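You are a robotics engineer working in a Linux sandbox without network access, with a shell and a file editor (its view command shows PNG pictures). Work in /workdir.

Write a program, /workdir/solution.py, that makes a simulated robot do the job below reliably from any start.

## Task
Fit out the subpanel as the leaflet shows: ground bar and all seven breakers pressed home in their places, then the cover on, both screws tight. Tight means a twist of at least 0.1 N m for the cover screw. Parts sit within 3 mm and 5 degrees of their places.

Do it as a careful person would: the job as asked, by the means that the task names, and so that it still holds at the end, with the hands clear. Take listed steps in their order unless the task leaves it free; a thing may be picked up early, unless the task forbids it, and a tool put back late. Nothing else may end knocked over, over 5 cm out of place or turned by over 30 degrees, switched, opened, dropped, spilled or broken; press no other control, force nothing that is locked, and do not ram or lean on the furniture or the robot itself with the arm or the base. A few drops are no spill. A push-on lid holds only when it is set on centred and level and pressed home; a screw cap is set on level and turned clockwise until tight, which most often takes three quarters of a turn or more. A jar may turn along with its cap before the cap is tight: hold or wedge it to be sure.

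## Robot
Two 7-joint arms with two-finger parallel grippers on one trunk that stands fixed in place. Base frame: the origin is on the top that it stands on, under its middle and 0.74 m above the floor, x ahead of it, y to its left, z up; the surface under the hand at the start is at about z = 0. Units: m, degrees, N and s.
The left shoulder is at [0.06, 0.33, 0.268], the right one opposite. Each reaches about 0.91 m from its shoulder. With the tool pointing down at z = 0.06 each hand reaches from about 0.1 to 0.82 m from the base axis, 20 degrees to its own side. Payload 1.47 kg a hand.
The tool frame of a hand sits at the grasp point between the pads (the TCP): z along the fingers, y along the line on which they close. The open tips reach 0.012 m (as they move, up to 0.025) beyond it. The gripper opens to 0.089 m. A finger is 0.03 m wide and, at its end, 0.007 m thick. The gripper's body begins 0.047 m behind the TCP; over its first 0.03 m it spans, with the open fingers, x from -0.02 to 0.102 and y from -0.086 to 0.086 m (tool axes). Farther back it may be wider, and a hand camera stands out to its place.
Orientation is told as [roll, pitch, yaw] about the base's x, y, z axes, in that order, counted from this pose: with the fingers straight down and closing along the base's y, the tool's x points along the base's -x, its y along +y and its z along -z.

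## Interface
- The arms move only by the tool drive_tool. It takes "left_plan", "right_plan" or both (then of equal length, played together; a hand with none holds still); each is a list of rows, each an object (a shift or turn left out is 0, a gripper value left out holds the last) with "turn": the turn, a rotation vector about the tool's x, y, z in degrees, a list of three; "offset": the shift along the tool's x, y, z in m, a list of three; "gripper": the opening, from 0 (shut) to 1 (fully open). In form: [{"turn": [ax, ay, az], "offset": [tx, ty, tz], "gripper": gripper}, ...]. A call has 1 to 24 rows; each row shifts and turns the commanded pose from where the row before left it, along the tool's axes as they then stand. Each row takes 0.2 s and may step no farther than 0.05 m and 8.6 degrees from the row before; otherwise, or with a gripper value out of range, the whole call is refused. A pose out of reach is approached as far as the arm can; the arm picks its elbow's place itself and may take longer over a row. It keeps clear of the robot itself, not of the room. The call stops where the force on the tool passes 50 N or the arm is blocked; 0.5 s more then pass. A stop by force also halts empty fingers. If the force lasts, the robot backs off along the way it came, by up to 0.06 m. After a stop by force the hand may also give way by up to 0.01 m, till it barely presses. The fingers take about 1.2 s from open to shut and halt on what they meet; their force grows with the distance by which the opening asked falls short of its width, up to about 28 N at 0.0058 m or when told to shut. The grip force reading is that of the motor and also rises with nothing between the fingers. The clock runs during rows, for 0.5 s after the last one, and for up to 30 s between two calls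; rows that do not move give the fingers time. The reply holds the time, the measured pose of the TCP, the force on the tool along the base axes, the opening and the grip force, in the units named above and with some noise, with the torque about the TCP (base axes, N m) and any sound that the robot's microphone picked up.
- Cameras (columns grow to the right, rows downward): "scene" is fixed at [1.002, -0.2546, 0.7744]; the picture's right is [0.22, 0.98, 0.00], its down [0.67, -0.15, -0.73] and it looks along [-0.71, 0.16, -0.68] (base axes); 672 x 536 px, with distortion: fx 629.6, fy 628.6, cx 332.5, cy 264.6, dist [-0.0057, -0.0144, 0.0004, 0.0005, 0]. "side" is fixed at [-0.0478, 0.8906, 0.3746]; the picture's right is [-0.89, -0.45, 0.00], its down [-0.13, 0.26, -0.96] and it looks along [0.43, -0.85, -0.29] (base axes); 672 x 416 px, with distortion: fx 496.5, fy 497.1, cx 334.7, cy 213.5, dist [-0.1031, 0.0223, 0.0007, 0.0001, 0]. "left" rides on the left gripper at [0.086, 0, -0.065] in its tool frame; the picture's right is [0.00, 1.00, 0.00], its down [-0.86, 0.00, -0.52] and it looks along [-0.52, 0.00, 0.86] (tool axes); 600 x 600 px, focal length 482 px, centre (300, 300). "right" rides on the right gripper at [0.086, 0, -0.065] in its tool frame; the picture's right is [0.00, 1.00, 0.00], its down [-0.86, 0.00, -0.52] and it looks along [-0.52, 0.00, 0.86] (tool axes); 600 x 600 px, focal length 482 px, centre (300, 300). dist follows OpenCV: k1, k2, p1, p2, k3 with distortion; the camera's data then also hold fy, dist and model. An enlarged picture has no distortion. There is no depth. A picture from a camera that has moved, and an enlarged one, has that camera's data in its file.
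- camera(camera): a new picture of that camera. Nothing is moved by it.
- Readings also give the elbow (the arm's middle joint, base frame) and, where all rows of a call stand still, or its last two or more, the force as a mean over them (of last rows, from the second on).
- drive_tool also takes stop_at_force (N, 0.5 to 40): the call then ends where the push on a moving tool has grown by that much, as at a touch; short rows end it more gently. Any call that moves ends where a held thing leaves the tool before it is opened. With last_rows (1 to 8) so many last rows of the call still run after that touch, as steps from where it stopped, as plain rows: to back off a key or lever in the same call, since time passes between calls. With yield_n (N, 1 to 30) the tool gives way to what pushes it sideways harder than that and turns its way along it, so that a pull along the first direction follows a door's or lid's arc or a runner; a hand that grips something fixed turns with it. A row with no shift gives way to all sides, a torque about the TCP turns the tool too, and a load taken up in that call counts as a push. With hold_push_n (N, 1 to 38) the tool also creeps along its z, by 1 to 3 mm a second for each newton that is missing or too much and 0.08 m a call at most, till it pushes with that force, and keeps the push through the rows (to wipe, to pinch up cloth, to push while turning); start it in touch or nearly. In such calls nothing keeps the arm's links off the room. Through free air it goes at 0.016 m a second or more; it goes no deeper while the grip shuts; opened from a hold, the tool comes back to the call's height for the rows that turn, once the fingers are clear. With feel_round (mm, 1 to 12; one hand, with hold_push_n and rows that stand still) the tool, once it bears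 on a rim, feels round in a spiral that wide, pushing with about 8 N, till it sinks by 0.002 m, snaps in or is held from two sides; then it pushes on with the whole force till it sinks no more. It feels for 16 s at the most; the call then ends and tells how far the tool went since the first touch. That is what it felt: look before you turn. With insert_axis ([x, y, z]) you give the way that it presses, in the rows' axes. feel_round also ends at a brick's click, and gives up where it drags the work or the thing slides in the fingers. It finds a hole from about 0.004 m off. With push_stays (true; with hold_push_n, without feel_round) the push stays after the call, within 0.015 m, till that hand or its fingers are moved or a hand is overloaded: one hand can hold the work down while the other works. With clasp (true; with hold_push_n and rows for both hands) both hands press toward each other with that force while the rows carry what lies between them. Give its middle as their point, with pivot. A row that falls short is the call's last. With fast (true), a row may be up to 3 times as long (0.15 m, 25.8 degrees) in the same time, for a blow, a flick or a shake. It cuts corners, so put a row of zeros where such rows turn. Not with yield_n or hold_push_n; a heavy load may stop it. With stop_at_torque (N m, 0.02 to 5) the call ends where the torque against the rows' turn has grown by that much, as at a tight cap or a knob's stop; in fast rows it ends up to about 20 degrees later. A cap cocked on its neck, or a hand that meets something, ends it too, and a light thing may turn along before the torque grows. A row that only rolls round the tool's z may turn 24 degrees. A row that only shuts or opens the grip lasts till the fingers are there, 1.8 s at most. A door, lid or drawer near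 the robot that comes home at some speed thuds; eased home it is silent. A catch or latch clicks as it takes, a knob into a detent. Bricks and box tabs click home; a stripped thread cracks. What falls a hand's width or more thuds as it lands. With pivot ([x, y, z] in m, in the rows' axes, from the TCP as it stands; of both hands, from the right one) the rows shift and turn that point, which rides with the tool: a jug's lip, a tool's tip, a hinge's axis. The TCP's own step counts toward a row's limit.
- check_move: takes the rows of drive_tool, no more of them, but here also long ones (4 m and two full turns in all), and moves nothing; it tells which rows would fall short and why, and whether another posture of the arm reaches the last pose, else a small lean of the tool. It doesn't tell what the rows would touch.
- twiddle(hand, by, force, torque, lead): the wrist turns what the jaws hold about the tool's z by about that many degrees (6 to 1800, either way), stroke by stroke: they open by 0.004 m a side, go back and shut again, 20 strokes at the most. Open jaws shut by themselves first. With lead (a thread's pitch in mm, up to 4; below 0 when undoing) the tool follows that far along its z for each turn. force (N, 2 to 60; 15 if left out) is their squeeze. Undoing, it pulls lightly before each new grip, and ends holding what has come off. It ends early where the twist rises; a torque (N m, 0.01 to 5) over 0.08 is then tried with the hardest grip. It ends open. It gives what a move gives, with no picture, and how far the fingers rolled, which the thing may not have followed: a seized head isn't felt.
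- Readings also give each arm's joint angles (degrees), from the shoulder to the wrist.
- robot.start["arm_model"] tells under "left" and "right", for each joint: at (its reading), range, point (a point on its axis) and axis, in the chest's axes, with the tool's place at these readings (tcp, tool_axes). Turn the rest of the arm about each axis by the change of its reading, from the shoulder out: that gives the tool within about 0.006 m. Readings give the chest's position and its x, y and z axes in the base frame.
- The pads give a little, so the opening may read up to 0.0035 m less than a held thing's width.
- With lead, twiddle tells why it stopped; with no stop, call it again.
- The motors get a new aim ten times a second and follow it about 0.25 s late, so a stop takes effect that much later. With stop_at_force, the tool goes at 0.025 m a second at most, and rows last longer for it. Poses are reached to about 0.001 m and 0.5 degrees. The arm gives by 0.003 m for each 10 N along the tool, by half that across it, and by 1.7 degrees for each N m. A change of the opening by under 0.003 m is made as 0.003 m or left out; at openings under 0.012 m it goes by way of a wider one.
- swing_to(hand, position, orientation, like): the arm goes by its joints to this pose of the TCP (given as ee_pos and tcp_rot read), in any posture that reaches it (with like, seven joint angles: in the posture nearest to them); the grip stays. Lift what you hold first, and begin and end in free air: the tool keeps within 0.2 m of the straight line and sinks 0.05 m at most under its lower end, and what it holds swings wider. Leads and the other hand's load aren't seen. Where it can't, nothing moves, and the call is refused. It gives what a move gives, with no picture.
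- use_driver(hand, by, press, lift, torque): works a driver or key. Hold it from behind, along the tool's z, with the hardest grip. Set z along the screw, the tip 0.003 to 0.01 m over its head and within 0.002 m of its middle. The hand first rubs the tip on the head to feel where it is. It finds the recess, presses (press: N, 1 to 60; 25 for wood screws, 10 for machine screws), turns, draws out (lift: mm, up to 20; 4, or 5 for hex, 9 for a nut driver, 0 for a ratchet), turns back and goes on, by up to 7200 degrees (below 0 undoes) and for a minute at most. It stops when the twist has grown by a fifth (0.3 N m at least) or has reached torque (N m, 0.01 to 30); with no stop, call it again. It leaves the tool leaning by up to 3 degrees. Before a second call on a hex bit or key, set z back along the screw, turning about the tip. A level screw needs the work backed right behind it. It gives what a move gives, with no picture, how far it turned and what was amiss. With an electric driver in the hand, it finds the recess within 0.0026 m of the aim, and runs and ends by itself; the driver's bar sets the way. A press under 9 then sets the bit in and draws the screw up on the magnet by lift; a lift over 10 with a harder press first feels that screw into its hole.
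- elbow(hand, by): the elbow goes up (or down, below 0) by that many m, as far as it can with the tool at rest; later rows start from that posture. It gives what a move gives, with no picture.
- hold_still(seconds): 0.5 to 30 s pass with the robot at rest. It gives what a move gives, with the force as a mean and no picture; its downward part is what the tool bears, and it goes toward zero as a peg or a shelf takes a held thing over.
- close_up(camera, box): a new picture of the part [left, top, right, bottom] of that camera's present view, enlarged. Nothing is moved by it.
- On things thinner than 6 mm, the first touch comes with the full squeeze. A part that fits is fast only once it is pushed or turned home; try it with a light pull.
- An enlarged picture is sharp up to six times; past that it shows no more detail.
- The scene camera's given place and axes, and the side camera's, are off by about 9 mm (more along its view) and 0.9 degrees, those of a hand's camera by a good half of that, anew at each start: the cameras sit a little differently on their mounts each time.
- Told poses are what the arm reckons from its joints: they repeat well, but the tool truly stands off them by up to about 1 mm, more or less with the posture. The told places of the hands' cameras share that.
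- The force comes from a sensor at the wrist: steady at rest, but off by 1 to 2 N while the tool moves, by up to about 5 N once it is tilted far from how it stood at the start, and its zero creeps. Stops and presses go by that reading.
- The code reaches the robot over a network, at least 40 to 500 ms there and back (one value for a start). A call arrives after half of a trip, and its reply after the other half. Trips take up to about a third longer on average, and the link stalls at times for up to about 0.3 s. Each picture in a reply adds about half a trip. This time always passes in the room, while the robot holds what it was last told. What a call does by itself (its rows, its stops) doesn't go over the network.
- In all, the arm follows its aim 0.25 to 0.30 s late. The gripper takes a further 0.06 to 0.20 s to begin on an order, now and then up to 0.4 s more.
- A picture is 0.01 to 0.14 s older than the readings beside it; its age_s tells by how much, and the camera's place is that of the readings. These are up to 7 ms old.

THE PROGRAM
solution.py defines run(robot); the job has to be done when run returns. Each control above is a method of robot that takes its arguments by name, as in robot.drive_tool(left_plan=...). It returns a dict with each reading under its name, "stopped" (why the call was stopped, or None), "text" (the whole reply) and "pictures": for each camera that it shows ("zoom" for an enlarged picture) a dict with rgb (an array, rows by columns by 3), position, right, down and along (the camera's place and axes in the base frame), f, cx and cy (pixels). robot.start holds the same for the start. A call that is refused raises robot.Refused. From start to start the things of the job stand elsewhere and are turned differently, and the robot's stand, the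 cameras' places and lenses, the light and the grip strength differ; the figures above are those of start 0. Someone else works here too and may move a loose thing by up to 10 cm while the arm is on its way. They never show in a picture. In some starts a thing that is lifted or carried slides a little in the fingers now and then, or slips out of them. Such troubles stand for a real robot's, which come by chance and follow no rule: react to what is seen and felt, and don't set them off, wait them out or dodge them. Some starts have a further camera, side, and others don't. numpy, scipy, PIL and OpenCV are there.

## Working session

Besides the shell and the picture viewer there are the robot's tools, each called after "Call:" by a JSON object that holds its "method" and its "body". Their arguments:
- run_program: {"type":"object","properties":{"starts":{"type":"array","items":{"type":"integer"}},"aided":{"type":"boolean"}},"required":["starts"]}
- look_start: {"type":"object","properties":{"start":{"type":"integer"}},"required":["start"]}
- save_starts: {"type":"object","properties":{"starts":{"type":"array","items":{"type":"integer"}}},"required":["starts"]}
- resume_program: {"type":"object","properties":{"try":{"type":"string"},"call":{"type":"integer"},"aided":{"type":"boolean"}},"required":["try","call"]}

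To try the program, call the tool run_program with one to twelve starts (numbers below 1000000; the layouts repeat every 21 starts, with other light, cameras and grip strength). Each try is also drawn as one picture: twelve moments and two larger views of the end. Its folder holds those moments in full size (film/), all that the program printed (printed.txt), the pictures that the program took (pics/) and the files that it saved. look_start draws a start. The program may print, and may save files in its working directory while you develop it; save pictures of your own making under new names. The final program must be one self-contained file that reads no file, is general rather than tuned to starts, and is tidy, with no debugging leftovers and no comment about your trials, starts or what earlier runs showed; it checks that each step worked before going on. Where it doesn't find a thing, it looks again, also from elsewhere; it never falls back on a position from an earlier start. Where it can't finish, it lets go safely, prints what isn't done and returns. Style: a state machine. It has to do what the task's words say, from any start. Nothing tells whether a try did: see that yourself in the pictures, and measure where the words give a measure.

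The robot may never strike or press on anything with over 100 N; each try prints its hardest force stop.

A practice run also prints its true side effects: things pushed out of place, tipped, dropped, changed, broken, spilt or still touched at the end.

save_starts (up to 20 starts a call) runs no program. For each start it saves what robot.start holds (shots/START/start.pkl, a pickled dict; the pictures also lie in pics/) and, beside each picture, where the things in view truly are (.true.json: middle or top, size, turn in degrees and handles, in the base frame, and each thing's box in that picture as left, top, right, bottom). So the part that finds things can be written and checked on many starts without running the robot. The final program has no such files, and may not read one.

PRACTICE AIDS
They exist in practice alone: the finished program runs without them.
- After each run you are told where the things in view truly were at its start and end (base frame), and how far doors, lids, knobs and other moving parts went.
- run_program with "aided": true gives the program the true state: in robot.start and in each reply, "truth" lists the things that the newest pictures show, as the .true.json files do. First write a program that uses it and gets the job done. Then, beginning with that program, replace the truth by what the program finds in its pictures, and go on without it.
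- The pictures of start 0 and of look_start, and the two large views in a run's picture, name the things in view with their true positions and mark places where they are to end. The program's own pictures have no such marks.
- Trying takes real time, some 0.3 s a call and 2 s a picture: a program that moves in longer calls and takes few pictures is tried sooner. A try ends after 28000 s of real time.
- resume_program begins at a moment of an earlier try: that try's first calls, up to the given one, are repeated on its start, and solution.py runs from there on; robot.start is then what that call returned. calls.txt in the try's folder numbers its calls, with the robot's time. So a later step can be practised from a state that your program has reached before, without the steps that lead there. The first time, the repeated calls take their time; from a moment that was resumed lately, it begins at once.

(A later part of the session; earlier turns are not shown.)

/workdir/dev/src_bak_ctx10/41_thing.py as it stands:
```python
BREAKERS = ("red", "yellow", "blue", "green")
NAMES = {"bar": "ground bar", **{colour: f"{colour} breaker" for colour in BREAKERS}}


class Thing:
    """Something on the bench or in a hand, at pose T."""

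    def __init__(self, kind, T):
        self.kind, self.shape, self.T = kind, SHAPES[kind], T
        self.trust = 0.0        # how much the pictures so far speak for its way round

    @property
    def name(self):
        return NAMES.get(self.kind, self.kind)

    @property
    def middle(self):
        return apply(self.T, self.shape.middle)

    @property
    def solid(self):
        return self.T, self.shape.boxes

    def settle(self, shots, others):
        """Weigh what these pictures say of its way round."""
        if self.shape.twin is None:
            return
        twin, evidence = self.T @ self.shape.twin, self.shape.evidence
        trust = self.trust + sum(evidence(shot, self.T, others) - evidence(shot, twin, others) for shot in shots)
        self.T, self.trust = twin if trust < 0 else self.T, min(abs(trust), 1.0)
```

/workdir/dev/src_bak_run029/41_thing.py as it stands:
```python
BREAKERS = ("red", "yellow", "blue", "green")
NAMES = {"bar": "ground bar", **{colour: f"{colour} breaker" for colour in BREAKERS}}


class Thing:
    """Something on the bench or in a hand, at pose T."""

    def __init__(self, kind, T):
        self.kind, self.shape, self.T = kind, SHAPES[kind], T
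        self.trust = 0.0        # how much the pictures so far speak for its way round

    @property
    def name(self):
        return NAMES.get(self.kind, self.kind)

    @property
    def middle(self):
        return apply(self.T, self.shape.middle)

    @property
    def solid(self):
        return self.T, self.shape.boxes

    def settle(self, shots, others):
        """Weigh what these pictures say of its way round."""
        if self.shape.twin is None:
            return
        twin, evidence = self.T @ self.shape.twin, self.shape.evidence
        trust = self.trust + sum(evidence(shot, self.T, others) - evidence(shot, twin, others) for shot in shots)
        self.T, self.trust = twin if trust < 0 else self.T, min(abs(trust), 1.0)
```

```bash
cd /workdir/dev/src; cat 40_shot.py; cat ../build.sh ../trace.py
```

```text
# ------------------------------------------------------------------------------------------------
# Pictures, and the fitting of known shapes to their edges
# ------------------------------------------------------------------------------------------------

def blurred(image, sigma):
    return cv2.GaussianBlur(image, (0, 0), sigma)


class Shot:
    """One picture of a hand camera, with the pose of the hand that took it."""

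    def __init__(self, picture, hand, tcp, opening, arms=()):
        told = Rotation.from_matrix(np.array([picture["right"], picture["down"], picture["along"]]).T)
        self.hand = hand
        self.tool = pose(told.as_matrix() @ CAMERA_MOUNT[:3, :3].T, tcp)
        self.rgb = np.asarray(picture["rgb"])
        self.focal = float(picture["f"])
        self.centre = np.array([picture["cx"], picture["cy"]], float)
        self.size = np.array(self.rgb.shape[1::-1])
        margin = np.array([[-1.5 * MM], [1.5 * MM]])
        self.robot = Solids([(self.tool, finger_boxes(opening)[:6] + margin), *arms])

    def soft(self):
        return blurred(np.sqrt(self.rgb.astype(np.float32) + 4), 0.8)

    def level(self):
        return np.log(blurred(self.rgb.astype(np.float32), 1.0) + 10)

    @property
    def bright(self):
        return self.level[..., 1].copy()

    def cool(self):
        """Blue over red: high on grey things and low on wood, in light and in shade alike."""
        return self.level[..., 2] - self.level[..., 0]

    def inky(self):
        """High on dark plastic. Shade makes wood darker but also warmer, which cancels here."""
        return 2 * self.cool - self.bright

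    @property
    def camera(self):
        return self.tool @ self.hand.mount

    def project(self, points):
        camera = self.camera
        local = (np.asarray(points) - camera[:3, 3]) @ camera[:3, :3]
        return local[..., :2] / np.maximum(local[..., 2:], 1e-3) * self.focal + self.centre

    def rays(self, pixels):
        flat = (np.asarray(pixels, float) - self.centre) / self.focal
        return np.concatenate([flat, np.ones_like(flat[..., :1])], -1) @ self.camera[:3, :3].T

    def on_level(self, pixels, height):
        """Where the rays through these pixels meet the level plane at this height."""
        eye, rays = self.camera[:3, 3], self.rays(pixels)
        return eye + rays * ((height - eye[2]) / np.minimum(rays[..., 2:], -0.02))

    def at(self, image, points):
        """The values of one of this picture's images at points in space."""
        return sample(image, self.project(points)[None])[0]

    def inside(self, pixels, border=0.0):
        return ((pixels > border) & (pixels < self.size - border)).all(-1)

    def sees(self, points, blockers=None, border=4.0):
        eye = self.camera[:3, 3]
        seen = self.inside(self.project(points), border) & ~self.robot.hide(points, eye)
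        return seen if blockers is None else seen & ~blockers.hide(points, eye)


def sample(image, pixels):
    """Bilinear samples of an image at an array of pixel positions (rows by columns by 2)."""
    grid = (pixels - 0.5).astype(np.float32)
    return cv2.remap(image, grid[..., 0], grid[..., 1], cv2.INTER_LINEAR, borderMode=cv2.BORDER_REPLICATE)


class Edges:
    """The picture edges found near the visible marks of a shape at pose T.

    For each mark: `point` in the base frame, `miss` in pixels, and `slope`, by which the miss
    shrinks when the point moves.
    """

    def __init__(self, shot, shape, T, radius, blockers):
        marks = shape.marks_from(apply(inverse(T), shot.camera[:3, 3]))
        points = apply(T, marks[:, :3])
        seen = shot.sees(points, blockers, radius + 2)
        points, marks = points[seen], marks[seen]
        self.visible = len(points)
        self.point, self.slope, self.miss = np.zeros((0, 3)), np.zeros((0, 3)), np.zeros(0)
        if not self.visible:
            return
        pixel = shot.project(points)
        moves = np.stack([(shot.project(points + 1e-5 * axis) - pixel) / 1e-5 for axis in np.eye(3)], -1)
        along = np.einsum("nij,nj->ni", moves, marks[:, 3:6] @ T[:3, :3].T)
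        along /= np.maximum(np.linalg.norm(along, axis=1, keepdims=True), 1e-9)
        across = along[:, ::-1] * (-1, 1)
        slope = np.einsum("ni,nij->nj", across, moves)
        sign = np.sign(np.einsum("ni,ni->n", slope, marks[:, 6:9] @ T[:3, :3].T))

        steps = np.arange(-radius - 1.0, radius + 1.01, 0.5)
        line = pixel[:, None] + steps[None, :, None] * across[:, None]
        profile = sum(sample(shot.soft, line + side * along[:, None]) for side in (-2, -1, 0, 1, 2)) / 5
        change = profile[:, 2:] - profile[:, :-2]
        strength = np.linalg.norm(change, axis=2) * (sign[:, None] * change.sum(2) >= 0)
        left, middle, right = strength[:, :-2], strength[:, 1:-1], strength[:, 2:]
        steps = steps[2:-2]
        peaks = np.where((middle >= left) & (middle > right) & (middle > 0.22), np.sqrt(middle), 0)
        best = (peaks * np.exp(-0.4 * (steps / radius) ** 2)).argmax(1)
        rows = np.arange(len(best))
        found = peaks[rows, best] > 0
        a, b, c = left[rows, best], middle[rows, best], right[rows, best]
        miss = steps[best] + 0.25 * (a - c) / np.minimum(a - 2 * b + c, -1e-6)
        self.point, self.slope, self.miss = points[found], slope[found], miss[found]

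    def rows(self, frame):
        """How each miss shrinks under a small step (shift, turn) of the shape in this frame."""
        slope = self.slope @ frame[:3, :3]
        return np.hstack([slope, np.cross(apply(inverse(frame), self.point), slope)])


def robust_step(rows, miss, so_far, sigma, scale):
    """The step that best explains the misses, given a prior of `sigma` on the whole step."""
    step, weight = np.zeros(len(sigma)), np.ones(len(miss))
    for width in (3.0, 2.0, 1.4, 1.0, 1.0):
        weight = 1 / (1 + ((miss - rows @ step) / (width * scale)) ** 2) ** 2
        weight /= max(scale, 1.0) ** 2
        normal = rows.T @ (rows * weight[:, None]) + np.diag(1 / sigma ** 2)
        step = np.linalg.solve(normal, rows.T @ (weight * miss) - so_far / sigma ** 2)
    return step


def spread(x, y, z, roll, pitch, yaw):
    """A prior on a step, from mm and degrees."""
    return np.r_[np.array([x, y, z]) * MM, np.radians([roll, pitch, yaw])]


LYING = spread(20, 20, 0.05, 0.02, 0.02, 20)


NEAR, WIDE = (6, 4, 2.5, 2), (13, 9, 6, 4, 2.5, 2)


def fit(shape, T, shots, sigma=LYING, frame=None, radii=WIDE[1:], others=()):
    """Refine a pose by the edges. Gives the pose and the share of visible marks that lie on an edge.

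    The edges are sought within each of `radii` in turn: in pixels, or in quarter mm where that is more.
    """
    frame = shift(*apply(T, shape.middle)) if frame is None else frame
    unit = max([1.0] + [shot.focal * 0.25 * MM / distance(shot.camera, frame) for shot in shots])
    so_far, share = np.zeros(6), 0.0
    for radius in radii:
        blockers = Solids([(T, shape.boxes), *others])
        edges = [Edges(shot, shape, T, radius * unit, blockers) for shot in shots]
        miss = np.concatenate([e.miss for e in edges]) / unit
        if len(miss) < 8:
            return T, 0.0
        rows = np.vstack([e.rows(frame) for e in edges]) / unit
        step = robust_step(rows, miss, so_far, sigma, max(radius / 3, 0.7))
        so_far += step
        T = frame @ nudge(step) @ inverse(frame) @ T
        share = np.sum(np.abs(miss - rows @ step) < 1.2) / sum(e.visible for e in edges)
    return T, float(share)


def best_fit(shape, poses, shots, others):
    """The fit, from one of these resting poses, that edges and colours bear out best."""
    radii = (16, 13, *WIDE) if shape.radius > 0.1 else WIDE[1:]
    fits = [fit(shape, T, shots, radii=radii, others=others) for T in poses]
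    return max(fits, key=lambda found: found[1] + 0.3 * sum(shape.evidence(shot, found[0], others) for shot in shots))


def panel_as_seen(T, shot, others):
    """The panel's pose and share in the picture of a camera whose place may still be off."""
    best = T, 0.0
    for depth in (0, -13, 13):
        for x, y in itertools.product((0, -5, 5, -10, 10), repeat=2):
            start = shift(*((x, y, 0) + depth * shot.camera[:3, 2]) * MM) @ T
            found = fit(SHAPES["panel"], start, [shot], spread(8, 8, 8, 1, 1, 2), radii=(8, 5, 3, 2), others=others)
            best = max(best, found, key=lambda result: result[1])
        if best[1] > 0.85:
            break
    return best


def calibrate(hand, panel, shots, others=()):
    """Find how the hand's camera truly sits, and where the panel stands, from several views of it."""
    shape = SHAPES["panel"]
    sigma = np.r_[spread(20, 20, 0.3, 0.05, 0.05, 10), spread(6, 6, 6, 1, 1, 1),
                  np.tile(spread(0.1, 0.1, 0.1, 0.01, 0.01, 0.01), len(shots))]
    so_far, share = np.zeros(len(sigma)), 0.0
    # Each view is first fitted freely, so that its edges are matched whatever the mount's error.
    seen = [inverse(shot.camera) @ panel_as_seen(panel, shot, others)[0] for shot in shots]
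    for _ in range(3):
        blocks, misses, visible = [], [], 0
        for k, shot in enumerate(shots):
            T = shot.camera @ seen[k]
            edges = Edges(shot, shape, T, 2, Solids([(T, shape.boxes), *others]))
            own = 12 + 6 * k
            expected = shot.camera @ inverse(nudge(so_far[own:own + 6])) @ inverse(shot.camera) @ panel
            moved = apply(expected @ inverse(T), edges.point) - edges.point
            block = np.zeros((len(edges.miss), len(sigma)))
            block[:, :6] = edges.rows(panel)
            block[:, 6:12] = block[:, own:own + 6] = -edges.rows(shot.camera)
            blocks.append(block)
            misses.append(edges.miss - np.einsum("ni,ni->n", edges.slope, moved))
            visible += edges.visible
        rows, miss = np.vstack(blocks), np.concatenate(misses)
        step = robust_step(rows, miss, so_far, sigma, max(np.median(np.abs(miss)), 0.7))
        so_far += step
        panel, hand.mount = panel @ nudge(step[:6]), hand.mount @ nudge(step[6:12])
        share = np.sum(np.abs(miss - rows @ step) < 1.2) / max(visible, 1)
    return panel, float(share)


#!/bin/bash
# build.sh            -> final file;  build.sh "dict(...)" -> traced dev file
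cd /workdir/dev
cat src/*.py > ../solution.py
if [ -n "$1" ]; then echo "DEV=$1" >> ../solution.py; cat trace.py $2 >> ../solution.py; fi
python -m pyflakes ../solution.py 2>/dev/null; python -c "import ast;ast.parse(open('/workdir/solution.py').read())"

# ======================= dev tracing =======================
import pickle,time,os,traceback,sys,warnings
warnings.simplefilter('ignore')
np.set_printoptions(suppress=True,linewidth=200,precision=1)
_LOG=open('log.txt','w'); _J={}; _N=[0]; _SHOTS=[]; _print=print
def pstr(T): return f"{T[:3,3]*1000} r{Rotation.from_matrix(T[:3,:3]).as_euler('xyz',degrees=True)}"
def log(*a): _print(*a,file=_LOG,flush=True)
def print(*a):
    log('>>',*a)
    if str(a[0]).startswith(('Not done','The subpanel')): _print(*a)
_call=Link.call
def call(self,control,**a):
    _N[0]+=1
    try: r=_call(self,control,**a)
    except Setback as e: log('   REFUSED',_N[0],control,{k:np.round(v,3).tolist() if k!='hand' else v for k,v in a.items() if 'plan' not in k},str(e)[:200],self.readings['left_joint angles'],self.readings['right_joint angles']); raise
    extra=[l for l in r['text'].split('\n') if l and not l.startswith(('left_','right_','chest','time_s','left joints','right joints','stops so far'))]
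    if control not in('camera','close_up') and (extra or r.get('stopped')):
        h=a.get('hand') or ('left' if 'left_plan' in a else 'right')
        log(f'   [{_N[0]}]',control,h,{k:v for k,v in a.items() if 'plan' not in k and k not in('hand','position','orientation','like')},extra,'F',r.get(h+'_wrist_force'),'z',r.get(h+'_ee_pos',[0]*3)[2],'o',r.get(h+'_opening'))
    if 'truth' in r and control=='camera' and DEV.get('truth'): log('   TRUTH',[(t['name'][-6:],t['centre'],t['yaw'],t.get('tilt')) for t in r['truth'] if any(k in t['name'] for k in DEV['truth'])])
    if 'truth' in r and control=='camera': _J.setdefault('all',[]).extend(dict(t,call=_N[0]) for t in r['truth'])
    return r
Link.call=call
_look=Hand.look
def look(self,*a,**k):
    s=_look(self,*a,**k); s.no=len(_SHOTS); s.call=_N[0]
    _SHOTS.append(dict(call=_N[0],f=s.focal,cx=s.centre[0],cy=s.centre[1],tool=s.tool,opening=self.opening,robot=(s.robot.axes,s.robot.centre,s.robot.half),hand=self.name,mount=self.mount.copy(),zoom=bool(a))); return s
Hand.look=look
_fit=fit; _FITS=[]
def fit(shape,T,shots,*a,**k):
    T2,sh=_fit(shape,T,shots,*a,**k); who=sys._getframe(1).f_code.co_name
    if who=='best_fit': who=sys._getframe(2).f_code.co_name
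    if who=='<listcomp>' and sys._getframe(3).f_code.co_name=='confirm': who='refresh'
    if who not in('panel_as_seen','<listcomp>','<genexpr>','calibrate','search','find_breakers'):
        kind=next((n for n,s in SHAPES.items() if s is shape),'panel+'); m=shape.middle
        log(f'   fit {who} {kind} pic{shots[0].call} share {sh:.2f} d{(apply(T2,m)-apply(T,m))*1000} a{angle_between(T,T2):.1f}')
        _FITS.append((shots[0].call,kind,T,T2,who))
    return T2,sh
_cal=calibrate
def calibrate(hand,*a,**k):
    P,sh=_cal(hand,*a,**k); log('   calib',hand.name,pstr(P),round(sh,2),pstr(inverse(CAMERA_MOUNT)@hand.mount)); return P,sh
def _wrap(cls,name,text):
    f=getattr(cls,name)
    def g(self,*a,**k):
        r=f(self,*a,**k); log('  ',name,text(self,r,*a)); return r
    setattr(cls,name,g)
_wrap(Worker,'feel',lambda s,r,*a:f"{s.name} left {(a[0]-s.tool)[:3,3]*1000} a{angle_between(a[0],s.tool):.1f} F{s.reading('wrist_force')}")
_wrap(Hand,'line',lambda s,r,*a:f"{s.name} left {(a[0]-s.tool)[:3,3]*1000} a{angle_between(a[0],s.tool):.1f}")
_wrap(Worker,'press',lambda s,r,*a:f"{s.link.snaps} z{s.tool[2,3]*1000:.1f} F{s.reading('wrist_force')}")
_wrap(Worker,'close_on',lambda s,r,t,g:f"{s.name} {t.kind} {s.opening*1000:.1f}/{g.width*1000:.1f} at {s.tool[:3,3]*1000} lean {tilt_of(s.tool@DOWN):.0f} G {pstr(g.G)} F{s.reading('wrist_force')}")
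_wrap(Worker,'locate_load',lambda s,r,*a:'UNSEEN' if r is None else f"{s.name} by {a[0].hand.name} d{(apply(inverse(s.tool)@r,s.load.shape.middle)-apply(inverse(s.grasp.G),s.load.shape.middle))*1000} a{angle_between(r,s.held):.1f} trust {s.load.trust:.1f}")
_wrap(Job,'take_stock',lambda s,r,k,*a:f"{k} {[(t.middle*1000).round().tolist()+[round(float(t.trust),1)] for t in s.world.all_of(k)]}")
_wrap(Job,'height_of_screw',lambda s,r,*a:f"{r}")
def _rating(H,T): return [round(float(x),2) for x in H.support(T)]
_climb=Hunt.climb
def climb(self,*a): self.last=_climb(self,*a); return self.last
Hunt.climb=climb
_wrap(Hunt,'polish',lambda s,r,*a:f"{s.kind} pics{[x.call for x in s.shots]} {'NONE' if r is None else 'ok'} {_rating(s,s.last if r is None else r)} at {apply(s.last,s.shape.middle)*1000} tilt {tilt_of(s.last):.0f}"+(_FITS.append((s.shots[0].call,s.kind,a[0],s.last if r is None else r,'hunt')) or ''))
_sw=Hand.swing
def swing(self,q):
    _sw(self,q)
    if np.abs(self.q-q).max()>.45: log('   swing off',self.name,np.degrees(q).round(),np.degrees(self.q-q).round())
Hand.swing=swing
_he=hole_error
def hole_error(T,s):
    r=_he(T,s); log('   hole_error',(apply(T,HOLES)-apply(s,HOLES))[:,:2].ravel()*1000); return r
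def _snapshot(job):
    return dict(todo=[next((i for i,t in enumerate(STEPS) if t is s),None) if s.holds is None else (s.seat,tuple(s.holds.final[0])) for s in job.steps],
      panel=job.world.panel and (job.world.panel.T,job.world.panel.shape.boxes,job.world.panel.shape.marks),leaflet=job.world.leaflet and job.world.leaflet.T,
      loose=[(t.kind,t.T,t.trust,t is job.target) for t in job.world.loose],fitters=[h.name for h in job.fitters],seating=job.seating and (job.seating.hand.name,job.seating.grasp and tuple(job.seating.grasp),job.seating.posture,job.seating.seat),let_go_at=job.let_go_at,correction=job.correction,last_seen=job.last_seen,due=job.due-job.link.snaps,
      target=job.target and (job.target.kind,job.target.T,job.target.trust),clutter=job.clutter,mistaken=job.mistaken,readings={k:v for k,v in job.hands[0].link.readings.items() if k not in('pictures','truth')},
      hands=[(h.mount,h.load and (h.load.kind,h.load.T,h.load.trust),h.grasp and tuple(h.grasp),h.holding_at,h.way_out,None) for h in job.hands])
def _restore(job,d):
    def th(k,T,tr): t=Thing(k,T); t.trust=tr; return t
    W=job.world; job.steps=[STEPS[i] if isinstance(i,int) else Step("driver","screwdriver back in its place","put_back",i[0],holds=Holds(SHAPES['driver'],[Grasp(*i[1])],HOLDS['driver'].others)) for i in d['todo']] if 'todo' in d else STEPS[11-d['steps']:]
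    W.panel=Thing('panel',d['panel'][0]); W.panel.shape=Shape(d['panel'][1],[d['panel'][2]]); W.leaflet=Thing('leaflet',d['leaflet'])
    job.target=d['target'] and th(*d['target']); job.clutter=d['clutter']; job.let_go_at=d.get('let_go_at'); job.correction=d.get('correction'); job.last_seen=d.get('last_seen'); job.due=d.get('due',1)
    W.loose=[job.target if tg else th(k,T,tr) for k,T,tr,tg in d['loose']]
    job.fitters=[h for h in job.hands if h.name in d['fitters']]
    st=d.get('seating'); job.seating=st and Plan(0,next(h for h in job.hands if h.name==st[0]),st[1] and Grasp(*st[1]),st[2],st[3])
    if job.steps: job.handling=Handling(job.step,job.hands,job.fitters)
    for h,(m,l,g,at,wo,aim) in zip(job.hands,d['hands']):
        h.mount=m; h.load=l and job.target; h.grasp=g and Grasp(*g); h.holding_at=at; h.way_out=wo
    job.resume=job.choose; job.mistaken=d.get('mistaken',[])
_SNAP={}
def _state(name):
    f=getattr(Job,name)
    def g(self):
        log(f"{name} call {_N[0]} t {self.hands[0].link.readings['time_s']:.0f} cpu {time.process_time():.0f}")
        _SNAP[_N[0]]=(name,_snapshot(self)); pickle.dump(_SNAP,open('snap.pkl','wb')); pickle.dump((_SHOTS,_FITS,_J.get('truth')),open('trace.pkl','wb'))
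        if DEV.get('stop') and DEV['stop'](self,name): raise KeyboardInterrupt
        if self.setbacks>DEV.get('setbacks',99): raise KeyboardInterrupt
        return f(self)
    setattr(Job,name,g)
for _n in 'find_panel survey calibrate choose search inspect examine tick_off pick regrip set_down carry seat_breaker seat_bar press_home seat_cover seat_screw check check_screw check_cover shift_cover tighten put_back check_driver finish recover give_up'.split()+[n for n in vars(Job) if n.startswith('state_')]:
    if hasattr(Job,_n): _state(_n)
def dropper(job,k,count=4):
    rng=np.random.default_rng(k+int(os.getcwd().split('start')[-1])); regrip=job.regrip; drops=[]
    def state():
        if len(STEPS)-len(job.steps)<k: return regrip()
        h=job.holder; th=h.load; W=job.world; cov=W.all_of('cover'); oncover=bool(cov) and len(drops)%3==2
        base=cov[0].T if oncover else W.panel.T
        for _ in range(200):
            place=apply(base,(rng.uniform(-.06,.06),rng.uniform(-.11,.11),0))*(1,1,0)+(0,0,rng.uniform(.15,.26))
            T=turn('z',rng.uniform(0,360))@turn('y',rng.uniform(0,30 if th.kind=='cover' else 80))@turn('z',rng.uniform(0,360))@DOWN
            T=shift(*place-apply(T@inverse(h.grasp.G),th.shape.middle))@T; room=h.room(); q,c=h.postures([T],room)
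            if c[0]<3 and h.hand_gap(T[None],room)[0]>.025: break
        else: raise KeyboardInterrupt
        h.travel(q[0]); h.load=h.grasp=None; h.grip(OPEN); h.rest(1.5); first=_N[0]; centre=base[:3,3]*(1,1,0)+(0,0,.02); calls=[]; seen={}
        def see(target,away,**o):
            v=go_and_see(job.fitters,target,away,**o)
            if v: calls.append(v.look().call)
        see(centre,.4)
        for y in (0,90,180,270): see(centre,.33,slants=(28,20,36),yaws=(y,y+25,y-25))
        name={'red':'red double breaker','cover':'steel cover','screw':'cover screw'}.get(th.kind,th.name)
        far=list(calls); known=[t.middle for t in W.loose]+[d['truth'] for d in drops if d['truth'] is not None]+[apply(W.panel.T@s.seat,SHAPES[s.kind].middle) for s in STEPS[:k]]
        return_truth=[np.array(t['centre']) for t in _J.get('all',[]) if t['name']==name and t['call']>first and min([np.linalg.norm(np.array(t['centre'])-m) for m in known]+[1])>.008]
        truth=min(return_truth,key=lambda p:np.linalg.norm(p-place),default=None)
        if truth is not None:
            for y in (0,120,240): see(truth,.36 if th.kind=='cover' else .22,slants=(22,10,31,0),yaws=(y,y+30,y-30))
        drops.append(dict(kind=th.kind,place=place,truth=truth,far=far,near=calls[len(far):],oncover=oncover,snap=max(_SNAP))); log('>> drop',drops[-1]); pickle.dump(drops,open('drops.pkl','wb'))
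        job.steps.pop(0); job.missed=[]; job.setbacks=0
        if len(drops)>=count or not job.steps or th.kind=='cover': raise KeyboardInterrupt
        return job.choose
    job.regrip=state
def run(robot):
    if DEV.get('resume'):
        d,c=DEV['resume']; robot.start.update({k:v for k,v in pickle.load(open(f'/workdir/runs/{d}/start.pkl','rb')).items() if k not in robot.start or k=='pictures'})
    pickle.dump(dict(robot.start),open('start.pkl','wb'))
    job=Job(robot)
    if DEV.get('resume'):
        SN=pickle.load(open(f'/workdir/runs/{d}/snap.pkl','rb')); name,snap=SN[max(k for k in SN if k<=c)]; _restore(job,snap); _N[0]=c
        job.find_panel=getattr(job,DEV.get('state',name))
    if DEV.get('resume') and 'todo' not in snap and not snap['steps']:
        import types; job.last_seen=job.world.panel.middle+(-.14,-.05,0)
    if DEV.get('hook'): DEV['hook'](job)
    n=int(os.getcwd().split('start')[-1].split('_')[0])
    if n in DEV.get('drop',{}): dropper(job,DEV['drop'][n])
    try: job.run()
    except KeyboardInterrupt: _print('dev stop')
    except Exception: log(traceback.format_exc()); _print('CRASH')
    finally: pickle.dump((_SHOTS,_FITS,_J.get('truth')),open('trace.pkl','wb'))
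```

```bash
cd /workdir/dev/src; cat 20_shapes.py; cat 41_thing.py
```

```text
# ------------------------------------------------------------------------------------------------
# The shapes of the parts and of the hand. Each part's frame is that of the panel once it is fitted:
# x towards the slot numbers, y towards slot 1, z up from the part's underside.
# ------------------------------------------------------------------------------------------------

def line_marks(a, b, spacing, bright=(0, 0, 0)):
    """Rows of [point, direction, way to the brighter side] along a straight edge."""
    a, b = np.asarray(a, float), np.asarray(b, float)
    length = np.linalg.norm(b - a)
    count = max(2, int(length / spacing))
    points = a + ((np.arange(count) + 1) / (count + 1))[:, None] * (b - a)
    return np.hstack([points, np.tile(np.r_[(b - a) / length, bright], (count, 1))])


def rectangle_marks(x0, x1, y0, y1, z, spacing, inside=0):
    """A level rectangle (mm) whose inside is brighter (1), darker (-1) or either (0)."""
    corner = np.array([(x0, y0, z), (x1, y0, z), (x1, y1, z), (x0, y1, z)]) * MM
    inward = np.array([(0, 1, 0), (-1, 0, 0), (0, -1, 0), (1, 0, 0)])
    return np.vstack([line_marks(corner[i], corner[(i + 1) % 4], spacing * MM, inside * inward[i])
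                      for i in range(4)])


def circle_marks(x, y, z, radius, count, inside=0):
    angle = np.arange(count) * 2 * np.pi / count
    outward = np.c_[np.cos(angle), np.sin(angle), 0 * angle]
    return np.hstack([(np.array([x, y, z]) + radius * outward) * MM,
                      np.cross((0, 0, 1), outward), -inside * outward])


def box_marks(box, spacing):
    corner = corners_of(box)
    return np.vstack([line_marks(corner[i], corner[j], spacing * MM)
                      for i, j in itertools.combinations(range(8), 2) if i ^ j in (1, 2, 4)])


UPWARD = {"+z": np.eye(4), "-z": turn("x", 180), "+y": turn("x", 90), "-y": turn("x", -90),
          "+x": turn("y", -90), "-x": turn("y", 90)}


class Shape:
    """The boxes that a thing fills, and the edges by which it is located."""

    twin = None         # a turn that leaves the outline as it is, but not the way round
    ups = ("+z",)       # the axes that may be upward when it rests
    steepest = 180      # the greatest tilt at which it may come to lie

    def __init__(self, boxes, marks=(np.zeros((0, 9)),)):
        self.boxes = np.array(boxes)
        self.marks = np.vstack(marks)
        self.bounds = np.array([self.boxes[:, 0].min(0), self.boxes[:, 1].max(0)])
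        self.middle = self.bounds.mean(0)
        self.radius = np.linalg.norm(self.bounds[1] - self.middle)

    def marks_from(self, eye):
        """The marks to use when the shape is seen from `eye`, given in its own frame."""
        return self.marks

    def evidence(self, shot, T, others):
        """How much the picture's colours speak for this pose rather than for one with the same outline."""
        return 0.0

    def lookalikes(self, T):
        """The poses that may be taken for this one from afar."""
        return [T]

    def plain(self, T):
        """The usual one of the poses that are the same as this one."""
        return T

    def joined(self, other, T):
        """This shape with another one fitted to it at pose T."""
        corners = apply(T, corners_of(other.boxes))
        marks = other.marks_from(np.array((0.0, 0.1, 1.0)))
        marks = np.hstack([apply(T, marks[:, :3]), marks[:, 3:6] @ T[:3, :3].T, marks[:, 6:] @ T[:3, :3].T])
        return Shape(np.vstack([self.boxes, np.stack([corners.min(1), corners.max(1)], 1)]), [self.marks, marks])

    def resting(self, up, x=0.0, y=0.0, yaw=0.0):
        """The pose with the named axis ("+z", "-y", ...) upward and the middle above (x, y)."""
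        tipped = UPWARD[up] @ shift(*-self.middle)
        return shift(x, y, -apply(tipped, corners_of(self.bounds))[:, 2].min()) @ turn("z", yaw) @ tipped

    def settled(self, T):
        """The resting pose nearest to this one."""
        def nearest(up):
            spin = T[:3, :3] @ self.resting(up)[:3, :3].T
            return self.resting(up, *apply(T, self.middle)[:2], heading((spin[0, 0] + spin[1, 1], spin[1, 0] - spin[0, 1])))
        return min(map(nearest, self.ups), key=lambda rest: angle_between(rest, T))


class RoundShape(Shape):
    """A thing that is round about its z axis, with its tip at the origin. Its marks are its outline as seen."""

    lying = (0.0, 90.0)     # the height of its middle (mm) and its tilt when it lies on the bench

    def resting(self, up, x=0.0, y=0.0, yaw=0.0):
        """Lying with its thick end towards `yaw`."""
        return shift(x, y, self.lying[0] * MM) @ turn("z", yaw) @ turn("y", self.lying[1]) @ shift(*-self.middle)

    def plain(self, T):
        return shift(*T[:3, 3]) @ turn("z", heading(T[:3, 2])) @ turn("y", tilt_of(T))


class DriverShape(RoundShape):
    """A shaft, and a handle that is dark between two orange ends."""

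    lying = (12.2, 86.4)
    PROFILE = np.array([(0, 0.5), (4, 2.9), (10, 2.9), (99.9, 2.9), (100, 7), (102, 10.5), (106, 12.7), (110, 13.1),
                        (119, 12), (124.5, 12.3), (142, 15.3), (157, 15.9), (187, 16.3), (192, 16.4), (198, 14.2),
                        (202, 9.5), (204, 3)])      # z and radius (mm)
    BORDERS = (124.5, 187)

    def __init__(self):
        super().__init__([box_mm(-half, half, -half, half, low, high)
                          for half, low, high in ((2, 3, 102), (8.5, 102, 140), (10.8, 140, 198))])

    def marks_from(self, eye):
        eye, marks = eye / MM, []
        spin = turn("z", heading(eye))[:3, :3]
        for a, b in itertools.pairwise(self.PROFILE):
            length = np.linalg.norm(b - a)
            (rise, widening), count = (b - a) / length, int(length / (12 if length > 50 else 2.5)) + 1
            z, radius = (a + np.outer(np.arange(count) + 0.5, b - a) / count).T
            cosine = (radius + widening / rise * (eye[2] - z)) / np.hypot(*eye[:2])
            z, radius, cosine = np.array([z, radius, cosine])[:, np.abs(cosine) < 1]
            for side in (-1, 1):
                outward = np.c_[cosine, side * np.sqrt(1 - cosine ** 2), 0 * z] @ spin.T
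                points = radius[:, None] * outward + np.outer(z, (0, 0, 1))
                along = np.cross(rise * outward - (0, 0, widening), eye - points)
                marks.append(np.c_[points * MM, along / np.linalg.norm(along, axis=1, keepdims=True), 0 * points])
        for z in self.BORDERS:
            ring = circle_marks(0, 0, z, np.interp(z, *self.PROFILE.T), 36)
            marks.append(ring[ring[:, :2] @ spin[:2, 0] > 5 * MM])
        return np.vstack(marks)


class ScrewShape(RoundShape):
    """A shank and a head. It lies on the edge of its head and on its tip."""

    lying = (4.25, 81.3)
    SIDES = ((2.75, 1.2, 20), (5.5, 20, 23))                        # radius, from z, to z (mm)
    RIMS = ((2.0, 0, -1), (2.7, 20, 1), (5.5, 20, -1), (5.5, 23, 1))    # radius, z, the way that it faces

    def __init__(self):
        super().__init__([box_mm(-2.0, 2.0, -2.0, 2.0, 0.5, 20), box_mm(-4.2, 4.2, -4.2, 4.2, 20.3, 23.3)])

    def marks_from(self, eye):
        side = np.cross((0, 0, 1), eye)
        side /= np.linalg.norm(side)
        marks = [line_marks((radius * way + (0, 0, low)) * MM, (radius * way + (0, 0, high)) * MM, 0.8 * MM)
                 for radius, low, high in self.SIDES for way in (side, -side)]
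        for radius, z, facing in self.RIMS:
            ring = circle_marks(0, 0, z, radius, 32)
            marks.append(ring[(ring[:, :2] @ eye[:2] < 0) == (facing * (eye[2] - z * MM) > 0)])
        if eye[2] > np.linalg.norm(eye[:2]) / 2:
            marks.append(circle_marks(0, 0, 24, 4.7, 32))
        return np.vstack(marks)

    def settled(self, T):
        """It may also stand on its tip or on its head."""
        (x, y, _), yaw = apply(T, self.middle), heading(T[:3, 2])
        standing = [shift(x, y, z) @ turn("z", yaw) @ turn("y", tilt) for z, tilt in ((0, 0), (0.024, 180))]
        return min([self.resting("+z", x, y, yaw), *standing], key=lambda rest: abs(tilt_of(rest) - tilt_of(T)))


class BarShape(Shape):
    """Its faces mirror the bench when seen at a slant, so only the one that faces the eye is used."""

    twin = shift(z=0.016) @ turn("y", 180)
    ups = ("+z", "-z", "+x", "-x")

    def __init__(self):
        box = box_mm(-6, 6, -55, 55, 0, 16)
        edges = [box_marks(box, spacing) for spacing in (4, 1.3)]
        super().__init__([box], [edges[0][edges[0][:, 4] != 0], edges[1][edges[1][:, 4] == 0]]
                         + [circle_marks(0, y, 16.2, 3.3, 8) for y in np.linspace(-45, 45, 8)]
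                         + [rectangle_marks(-3.1, 3.1, y - 3.1, y + 3.1, 0, 2) for y in (-40, 40)])

    def marks_from(self, eye):
        offset = eye - self.middle
        axis = np.argmax(np.abs(offset) * (1.0, 0.3, 1.0))
        level = self.bounds[int(offset[axis] > 0), axis]
        heads = 0.5 * MM if np.linalg.norm(offset) < 0.15 else 0.01 * MM      # they only show well from near by
        return self.marks[np.abs(self.marks[:, axis] - level) < heads]

    def evidence(self, shot, T, others):
        """The brass heads on its top are warmer than the gaps between them."""
        probes = apply(T, np.linspace((0, -45, 17), (0, 45, 17), 15) * MM)
        warmth = np.where(shot.sees(probes, Solids([(T, self.boxes), *others])), -shot.at(shot.cool, probes), np.nan)
        return np.nansum(np.clip(warmth[2:-1:2] - (warmth[1:-2:2] + warmth[3::2]) / 2, -0.1, 0.3) - 0.08)

    def lookalikes(self, T):
        rolled = [T @ shift(*self.middle) @ turn("y", roll) @ shift(*-self.middle) for roll in (0, 90, 180, 270)]
        lowest = [apply(other, corners_of(self.bounds))[:, 2].min() for other in rolled]
        return [raised(other, lowest[0] - z) for other, z in zip(rolled, lowest)]


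class BreakerShape(Shape):
    """A dark body, a coloured cap, a toggle to one side and a white dot on the shoulder below it."""

    twin = turn("z", 180)
    ups = ("+z", "+y", "-y", "+x", "-x")

    def __init__(self, poles):
        half, toggle = np.array([12.3, 6.0]) + 14.0 * (poles - 1)
        boxes = [box_mm(-37, 37, -half, half, 0, 45), box_mm(-20, 20, -half, half, 45, 59.8),
                 box_mm(-11.8, -4.2, -toggle, toggle, 59.8, 69.7)]
        self.dots = np.array([(-29, 28 * pole - 14 * (poles - 1), 45) for pole in range(poles)]) * MM
        super().__init__(boxes, [box_marks(box, spacing) for box, spacing in zip(boxes, (4, 3, 3))]
                         + [circle_marks(*dot / MM, 1.7, 6, 1) for dot in self.dots])

    def evidence(self, shot, T, others):
        """The toggle hides the colour of what is behind it, and the dot is bright."""
        blockers = Solids([(T, self.boxes[:2]), *others])
        toggle = corners_of(self.boxes[2] + [[2 * MM], [-2 * MM]])
        total = 0.0
        for probes, measure in ((toggle, lambda c: -np.ptp(c, axis=1) / 2), (self.dots, lambda c: c.mean(1) / 6)):
            here, mirrored = apply(T, probes), apply(T @ self.twin, probes)
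            seen = shot.sees(here, blockers) & shot.sees(mirrored, blockers)
            total += np.mean(seen * (measure(shot.at(shot.soft, here)) - measure(shot.at(shot.soft, mirrored))))
        return total / 2


SLOT_PITCH = 0.028
RIM_HEIGHT = 0.058
BOSSES = ((-0.0685, 0.1245), (0.0685, -0.1245))


def panel_shape():
    walls = [box_mm(-82, -79, -135, 135, 0, 58), box_mm(79, 82, -135, 135, 0, 58),
             box_mm(-82, 82, -135, -132, 0, 58), box_mm(-82, 82, 132, 135, 0, 58)]
    inner = [box_mm(-70, -54, -60, 60, 0, 30), box_mm(-40, -38, -113, 113, 0, 26),
             box_mm(38, 40, -113, 113, 0, 26), box_mm(-79, 79, -132, 132, 0, 3),
             box_mm(-11, 11, -158, 158, 0, 6), box_mm(-40, 40, -113, 113, 0, 11)]
    inner += [box_mm(11, 25, y - 1, y + 1, 0, 25) for y in range(-98, 99, 28)]
    marks = [rectangle_marks(-82, 82, -135, 135, 58, 8), rectangle_marks(-79, 79, -132, 132, 58, 8, -1)]
    for x, y in np.array(BOSSES) / MM:
        inner.append(box_mm(x - 6, x + 6, y - 6, y + 6, 0, 58))
        marks += [circle_marks(x, y, 58, 7.9, 12, 1), circle_marks(x, y, 58, 2.1, 16, -1)]
    marks += [circle_marks(-62, y, 38, 2.1, 8, 1) for y in (-40, 40)]
    marks += [rectangle_marks(47.3, 60.0, y - 6.15, y + 6.15, 3.5, 5, 1) for y in np.arange(-98, 99, 28)]
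    return Shape(walls + inner, marks)


class CoverShape(Shape):
    """A plate with a window and two holes, a label on one side and a knob on the other."""

    steepest = 50

    def __init__(self):
        half = np.array([box_mm(21.7, 86, -120.4, 139, 0, 2), box_mm(21.7, 64.4, -139, -119, 0, 2),
                         box_mm(72.6, 86, -139, -119, 0, 2), box_mm(63, 74, -139, -128.6, 0, 2),
                         box_mm(-23, 23, -139, -112.5, 0, 2)])
        knob = box_mm(38.4, 51.4, -27.3, 27.3, 2, 21)
        marks = [rectangle_marks(-86, 86, -139, 139, 2, 8), rectangle_marks(-21.7, 21.7, -112.5, 112.5, 2, 8),
                 rectangle_marks(-57, -28.8, -112.3, 112.3, 2, 8, 1), box_marks(knob, 5)]
        marks += [rectangle_marks(x - 4.1, x + 4.1, y - 4.1, y + 4.1, 2, 1.6) for x, y in np.array(BOSSES) / MM]
        super().__init__([*half, *np.sort(half * (-1, -1, 1), axis=1), knob], marks)

    def lookalikes(self, T):
        return [T, T @ turn("z", 180)]


class LeafletShape(Shape):
    """A leaning board on a foot. Its frame lies in its lower edge, z up the face and x into it."""

    def __init__(self):
        super().__init__([box_mm(0, 4, -210, 210, 0, 304), box_mm(0, 60, -210, 210, 0, 290)])

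    def resting(self, up, x=0.0, y=0.0, yaw=0.0):
        return shift(x, y) @ turn("z", yaw) @ turn("y", 29.8)


SHAPES = {
    "panel": panel_shape(),
    "leaflet": LeafletShape(),
    "block": Shape([box_mm(-45, 45, -16, 16, 0, 14)]),
    "cover": CoverShape(),
    "screw": ScrewShape(),
    "driver": DriverShape(),
    "bar": BarShape(),
    "red": BreakerShape(2),
    "yellow": BreakerShape(1),
    "blue": BreakerShape(1),
    "green": BreakerShape(1),
}

OPEN = 0.0889
CAMERA_MOUNT = pose(np.array([[0, 1, 0], [-0.8567, 0, -0.5158], [-0.5158, 0, 0.8567]]).T, (0.086, 0, -0.065))
CAMERA_LEAN = 31.05      # degrees between the camera's axis and the tool's


def tip_reach(opening):
    """How far the finger tips reach beyond the TCP: the fingers swing on 55 mm links."""
    return float(np.sqrt(0.055 ** 2 - (opening / 2 - 0.009) ** 2) - 0.0299)


def finger_boxes(opening):
    """Pairs of boxes, from the tips back to the knuckles."""
    w, tip = opening / 2 / MM, tip_reach(opening) / MM
    right = [box_mm(-15, 15, w, w + 7, tip - 7.5, tip), box_mm(-15, 15, w, w + 14, tip - 42, tip - 7.5),
             box_mm(-16, 16, w, w + 23, tip - 50, tip - 42), box_mm(-16, 16, w - 5, w + 33, tip - 58, tip - 50),
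             box_mm(-17, 17, 10, w + 45, -95, tip - 58)]
    return np.array([side for box in right for side in (box, box[::-1] * (0, -1, 0) + box * (1, 0, 1))])


HAND_BODY = np.array([box_mm(-26, 26, -48, 48, -77, -47), box_mm(-38, 38, -52, 52, -155, -77),
                      box_mm(-56, -20, -20, 20, -118, -70), box_mm(68, 104, -17, 17, -92, -52),
                      box_mm(30, 75, -6, 6, -128, -80), box_mm(-46, 46, -56, 56, -215, -155)])


def hand_boxes(opening):
    return np.vstack([finger_boxes(opening), HAND_BODY])


BREAKERS = ("red", "yellow", "blue", "green")
NAMES = {"bar": "ground bar", "driver": "screwdriver", **{colour: f"{colour} breaker" for colour in BREAKERS}}


class Thing:
    """Something on the bench or in a hand, at pose T."""

    def __init__(self, kind, T):
        self.kind, self.shape, self.T = kind, SHAPES[kind], T
        self.trust = 0.0        # how much the pictures so far speak for its way round

    @property
    def name(self):
        return NAMES.get(self.kind, self.kind)

    @property
    def middle(self):
        return apply(self.T, self.shape.middle)

    @property
    def solid(self):
        return self.T, self.shape.boxes

    def settle(self, shots, others):
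        """Weigh what these pictures say of its way round."""
        if self.shape.twin is None:
            return
        twin, evidence = self.T @ self.shape.twin, self.shape.evidence
        trust = self.trust + sum(evidence(shot, self.T, others) - evidence(shot, twin, others) for shot in shots)
        self.T, self.trust = twin if trust < 0 else self.T, min(abs(trust), 1.0)
```

```bash
cd /workdir; cat dev/lg.sh; grep -v "fit locate_load\|TRUTH\|   line " runs/034_start21/log.txt | cut -c1-330 | head -120
```

```text
#!/bin/bash
# lg.sh run [from-regex] : compact log
sed -n "/${2:-^choose}/,\$p" /workdir/runs/$1/log.txt | grep -v "fit locate_load\|fit confirm\|fit find\|fit refresh\|^   line\|^recover\|^choose\|^inspect" | sed 's/the commanded pose.*//; s/the force on the tool changed by as much as was asked/force/; s/drive_tool//; s/ cpu .*//' | cut -c1-190
choose call 684 t 1170 cpu 2
search call 684 t 1170 cpu 3
   fit polish driver pic686 share 0.73 d[0.1 0.4 0.3] a0.6
   polish driver pics[686, 690, 692] ok [0.92, 0.73, 3.0] at [ 214.5 -126.9   12.7] tilt 87
   fit find driver pic686 share 0.73 d[-0.  -0.1  0. ] a0.1
examine call 692 t 1186 cpu 9
   fit polish driver pic694 share 0.74 d[ 0.4 -0.  -0.2] a1.1
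   polish driver pics[694, 698, 700] ok [0.89, 0.74, 3.0] at [ 214.8 -126.3   12.3] tilt 87
   fit find driver pic694 share 0.75 d[-0. -0.  0.] a0.0
pick call 701 t 1205 cpu 15
   fit pick driver pic704 share 0.59 d[-0.7  0.3 -0. ] a0.8
   feel left left [-0.9  0.4 -0.2] a0.3 F[-1.2 -0.3  0.2]
   close_on left driver 34.1/32.0 at [204.4 -89.5  30.3] lean 9 G [-15.4   2.4 140. ] r[180.   86.4 171. ] F[-1.3  0.1  0.4]
regrip call 709 t 1230 cpu 20
   locate_load left by left d[ 1.9 -0.3 -2.9] a1.1 trust 0.0
   REFUSED 713 swing_to {'hand': 'left', 'position': [0.407, 0.243, 0.268], 'orientation': [159.515, -61.037, 100.635], 'like': [-21.365, 29.955, -2.952, 125.346, 68.138, 130.531, 14.174]} swing_to was refused: it found no way there; nothing moved [38.4, -18.7, -12.6, 112.2, 0.5, 95.1, 17.2] [-40.7, -29.0, -1.3, 122.4, -0.6, 86.
   [714] check_move left {} ['every row is in reach'] F None z 0 o None
   swing off left [-21.  30.  -3. 125.  68. 131.  14.] [ 25.   4. -26.  -1.   5.  12.  -5.]
   locate_load left by left d[0.4 0.2 0.7] a0.7 trust 0.0
   locate_load left by right d[ 0.8 -0.1  7.8] a2.0 trust 0.0
   feel right left [ 0.2 -0.4  0.6] a0.3 F[1.  0.5 0.4]
   close_on right driver 6.0/6.0 at [409.3 180.1 221.2] lean 54 G [ 8.8 -0.  70.6] r[180.   86.4  -0. ] F[2.3 0.2 0.1]
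regrip call 728 t 1270 cpu 22
   locate_load right by right d[ 0.   0.  -0.1] a0.4 trust 0.0
   locate_load right by right d[-0.1 -0.3 -0. ] a0.4 trust 0.0
   locate_load right by left d[-0.7 -0.8  1.1] a1.0 trust 0.0
   feel left left [0.2 0.  0. ] a0.3 F[-1.1  0.   0.1]
   close_on left driver 33.5/32.0 at [295.7 166.8 329.3] lean 4 G [  0.    0.  182.7] r[180.   0.   0.] F[-2.4 -0.8  0.4]
regrip call 740 t 1288 cpu 23
   locate_load left by left d[-1.4 -0.2 -1.3] a1.1 trust 0.0
carry call 741 t 1288 cpu 23
   locate_load left by left d[ 0.3 -0.  -1.2] a0.1 trust 0.0
   fit panel_in panel+ pic744 share 0.84 d[ 0.1  1.  -0.3] a0.2
   feel left left [-0.7 -0.3 -0.3] a0.1 F[-0.9 -0.2  0.1]
tighten call 747 t 1300 cpu 24
   locate_load left by left d[ 0.4 -0.  -1. ] a0.3 trust 0.0
   fit panel_in panel+ pic748 share 0.83 d[ 0.4  0.3 -0.5] a0.4
   [751] use_driver left {'by': 3600, 'press': 10, 'lift': 4, 'torque': 0.25} ['turned: 347.0', 'stopped: the bit has left its recess'] F [-1.0, -0.2, 0.1] z 0.2405 o 0.0331
tick_off call 752 t 1342 cpu 24
>> Done: near screw tight.
choose call 752 t 1342 cpu 24
regrip call 752 t 1342 cpu 25
   locate_load left by left d[-8.  -0.5 -2.2] a8.2 trust 0.0
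   locate_load left by left d[-0.1  0.3 -0.1] a0.2 trust 0.0
   locate_load left by right d[-6.4 -1.2 -1.1] a1.5 trust 0.0
   feel right left [-0.4  0.2  0.2] a0.1 F[0.9 1.2 0.1]
   close_on right driver 6.0/6.0 at [ 412.4 -227.   147.4] lean 33 G [-8.4  2.4 70.6] r[180.  -86.4 -16. ] F[-0.2  1.   0.9]
regrip call 764 t 1362 cpu 27
   locate_load right by right d[-0.9  0.7  2.5] a0.5 trust 0.0
   locate_load right by right d[ 0.1 -0.   0.1] a0.3 trust 0.0
   locate_load right by left d[-0.2  0.1  1.2] a1.2 trust 0.0
   feel left left [0.6 0.3 0.2] a0.3 F[-1.2 -0.6  0.1]
   close_on left driver 33.1/32.0 at [272.7 183.  301.4] lean 12 G [  0.    0.  182.7] r[180.   0. 180.] F[-1.  -0.3  0.4]
regrip call 778 t 1383 cpu 28
   locate_load left by left d[ 0.9 -0.5  0.2] a0.2 trust 0.0
carry call 779 t 1383 cpu 28
   locate_load left by left d[ 0.1  0.  -0.2] a0.1 trust 0.0
   fit panel_in panel+ pic783 share 0.80 d[-0.2  0.6  0. ] a0.4
   feel left left [ 0.3  0.  -0.1] a0.2 F[-1.1 -0.5 -0.6]
tighten call 786 t 1398 cpu 29
   locate_load left by left d[-0.4  0.2  0.1] a0.6 trust 0.0
   fit panel_in panel+ pic787 share 0.79 d[-0.5  0.8 -0.3] a0.3
   [790] use_driver left {'by': 3600, 'press': 10, 'lift': 4, 'torque': 0.25} ['turned: 101.0', 'stopped: the bit has found no recess'] F [-0.9, -0.5, -0.9] z 0.2509 o 0.0331
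tick_off call 791 t 1456 cpu 29
>> Done: far screw tight.
choose call 791 t 1456 cpu 29
regrip call 791 t 1456 cpu 30
   locate_load left by left d[-3.9 -0.9 -1.2] a3.2 trust 0.0
   REFUSED 794 swing_to {'hand': 'left', 'position': [0.384, -0.131, 0.234], 'orientation': [-35.448, -48.242, -47.287], 'like': [42.449, 2.183, 3.918, 128.351, 87.588, 36.064, 92.087]} swing_to was refused: it found no way there; nothing moved [49.4, 34.3, 11.7, 52.8, -7.2, 93.3, -30.9] [-42.4, -28.9, 0.0, 122.3, -0.1, 86.9, -2
   [795] check_move left {} ['every row is in reach'] F None z 0 o None
   locate_load left by left d[-0.6  0.1  0. ] a1.0 trust 0.0
   locate_load left by right d[ 0.6 -0.3  1. ] a1.5 trust 0.0
   feel right left [ 0.2 -0.3 -0.5] a0.4 F[1.7 1.7 0.1]
   close_on right driver 6.0/6.0 at [ 387.1 -232.3  184.7] lean 36 G [ 8.8 -0.  70.6] r[180.   86.4  -0. ] F[0.9 1.5 0.8]
regrip call 809 t 1499 cpu 31
   locate_load right by right d[1.1 0.3 0.3] a4.1 trust 0.0
   locate_load right by right d[-0.1  0.3  0. ] a0.2 trust 0.0
   locate_load right by left d[ 4.2 -1.7  1.6] a4.0 trust 0.0
   feel left left [ 0.   0.2 -0.2] a0.1 F[-1.1 -0.4  0.6]
   close_on left driver 33.5/32.0 at [380.6 140.7 261.2] lean 66 G [-15.4   2.4 140. ] r[180.   86.4 171. ] F[-1.1 -0.3  0.9]
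regrip call 822 t 1520 cpu 33
   locate_load left by left d[-0.2 -0.3  0.5] a0.5 trust 0.0
carry call 823 t 1520 cpu 33
   locate_load left by left d[ 0.7 -0.1 -0.3] a0.3 trust 0.0
   fit panel_in panel+ pic827 share 1.00 d[0.5 0.  0.4] a0.2
   feel left left [ 0.  -0.2  0.1] a0.3 F[-0.8 -0.5 -0.5]
put_back call 830 t 1534 cpu 34
   locate_load left by left d[0.3 0.  0.4] a0.6 trust 0.0
   fit panel_in panel+ pic831 share 0.00 d[0. 0. 0.] a0.0
   [833] drive_tool left {'stop_at_force': 2.5} ["stopped in row 7 (left hand): the force on the tool changed by as much as was asked; the commanded pose now lies on the row's line, as far along as the tool got"] F [-0.7, -0.3, 0.4] z 0.034 o 0.0335
   feel left left [ 0.2  0.2 -4.3] a0.3 F[-0.7 -0.3  0.4]
check_driver call 835 t 1541 cpu 34
   fit confirm driver pic839 share 0.79 d[ 1.4  4.1 -0. ] a0.1
tick_off call 839 t 1547 cpu 35
>> Done: screwdriver back in its place.
choose call 839 t 1547 cpu 35
finish call 839 t 1547 cpu 35
>> The subpanel is fitted out.
```

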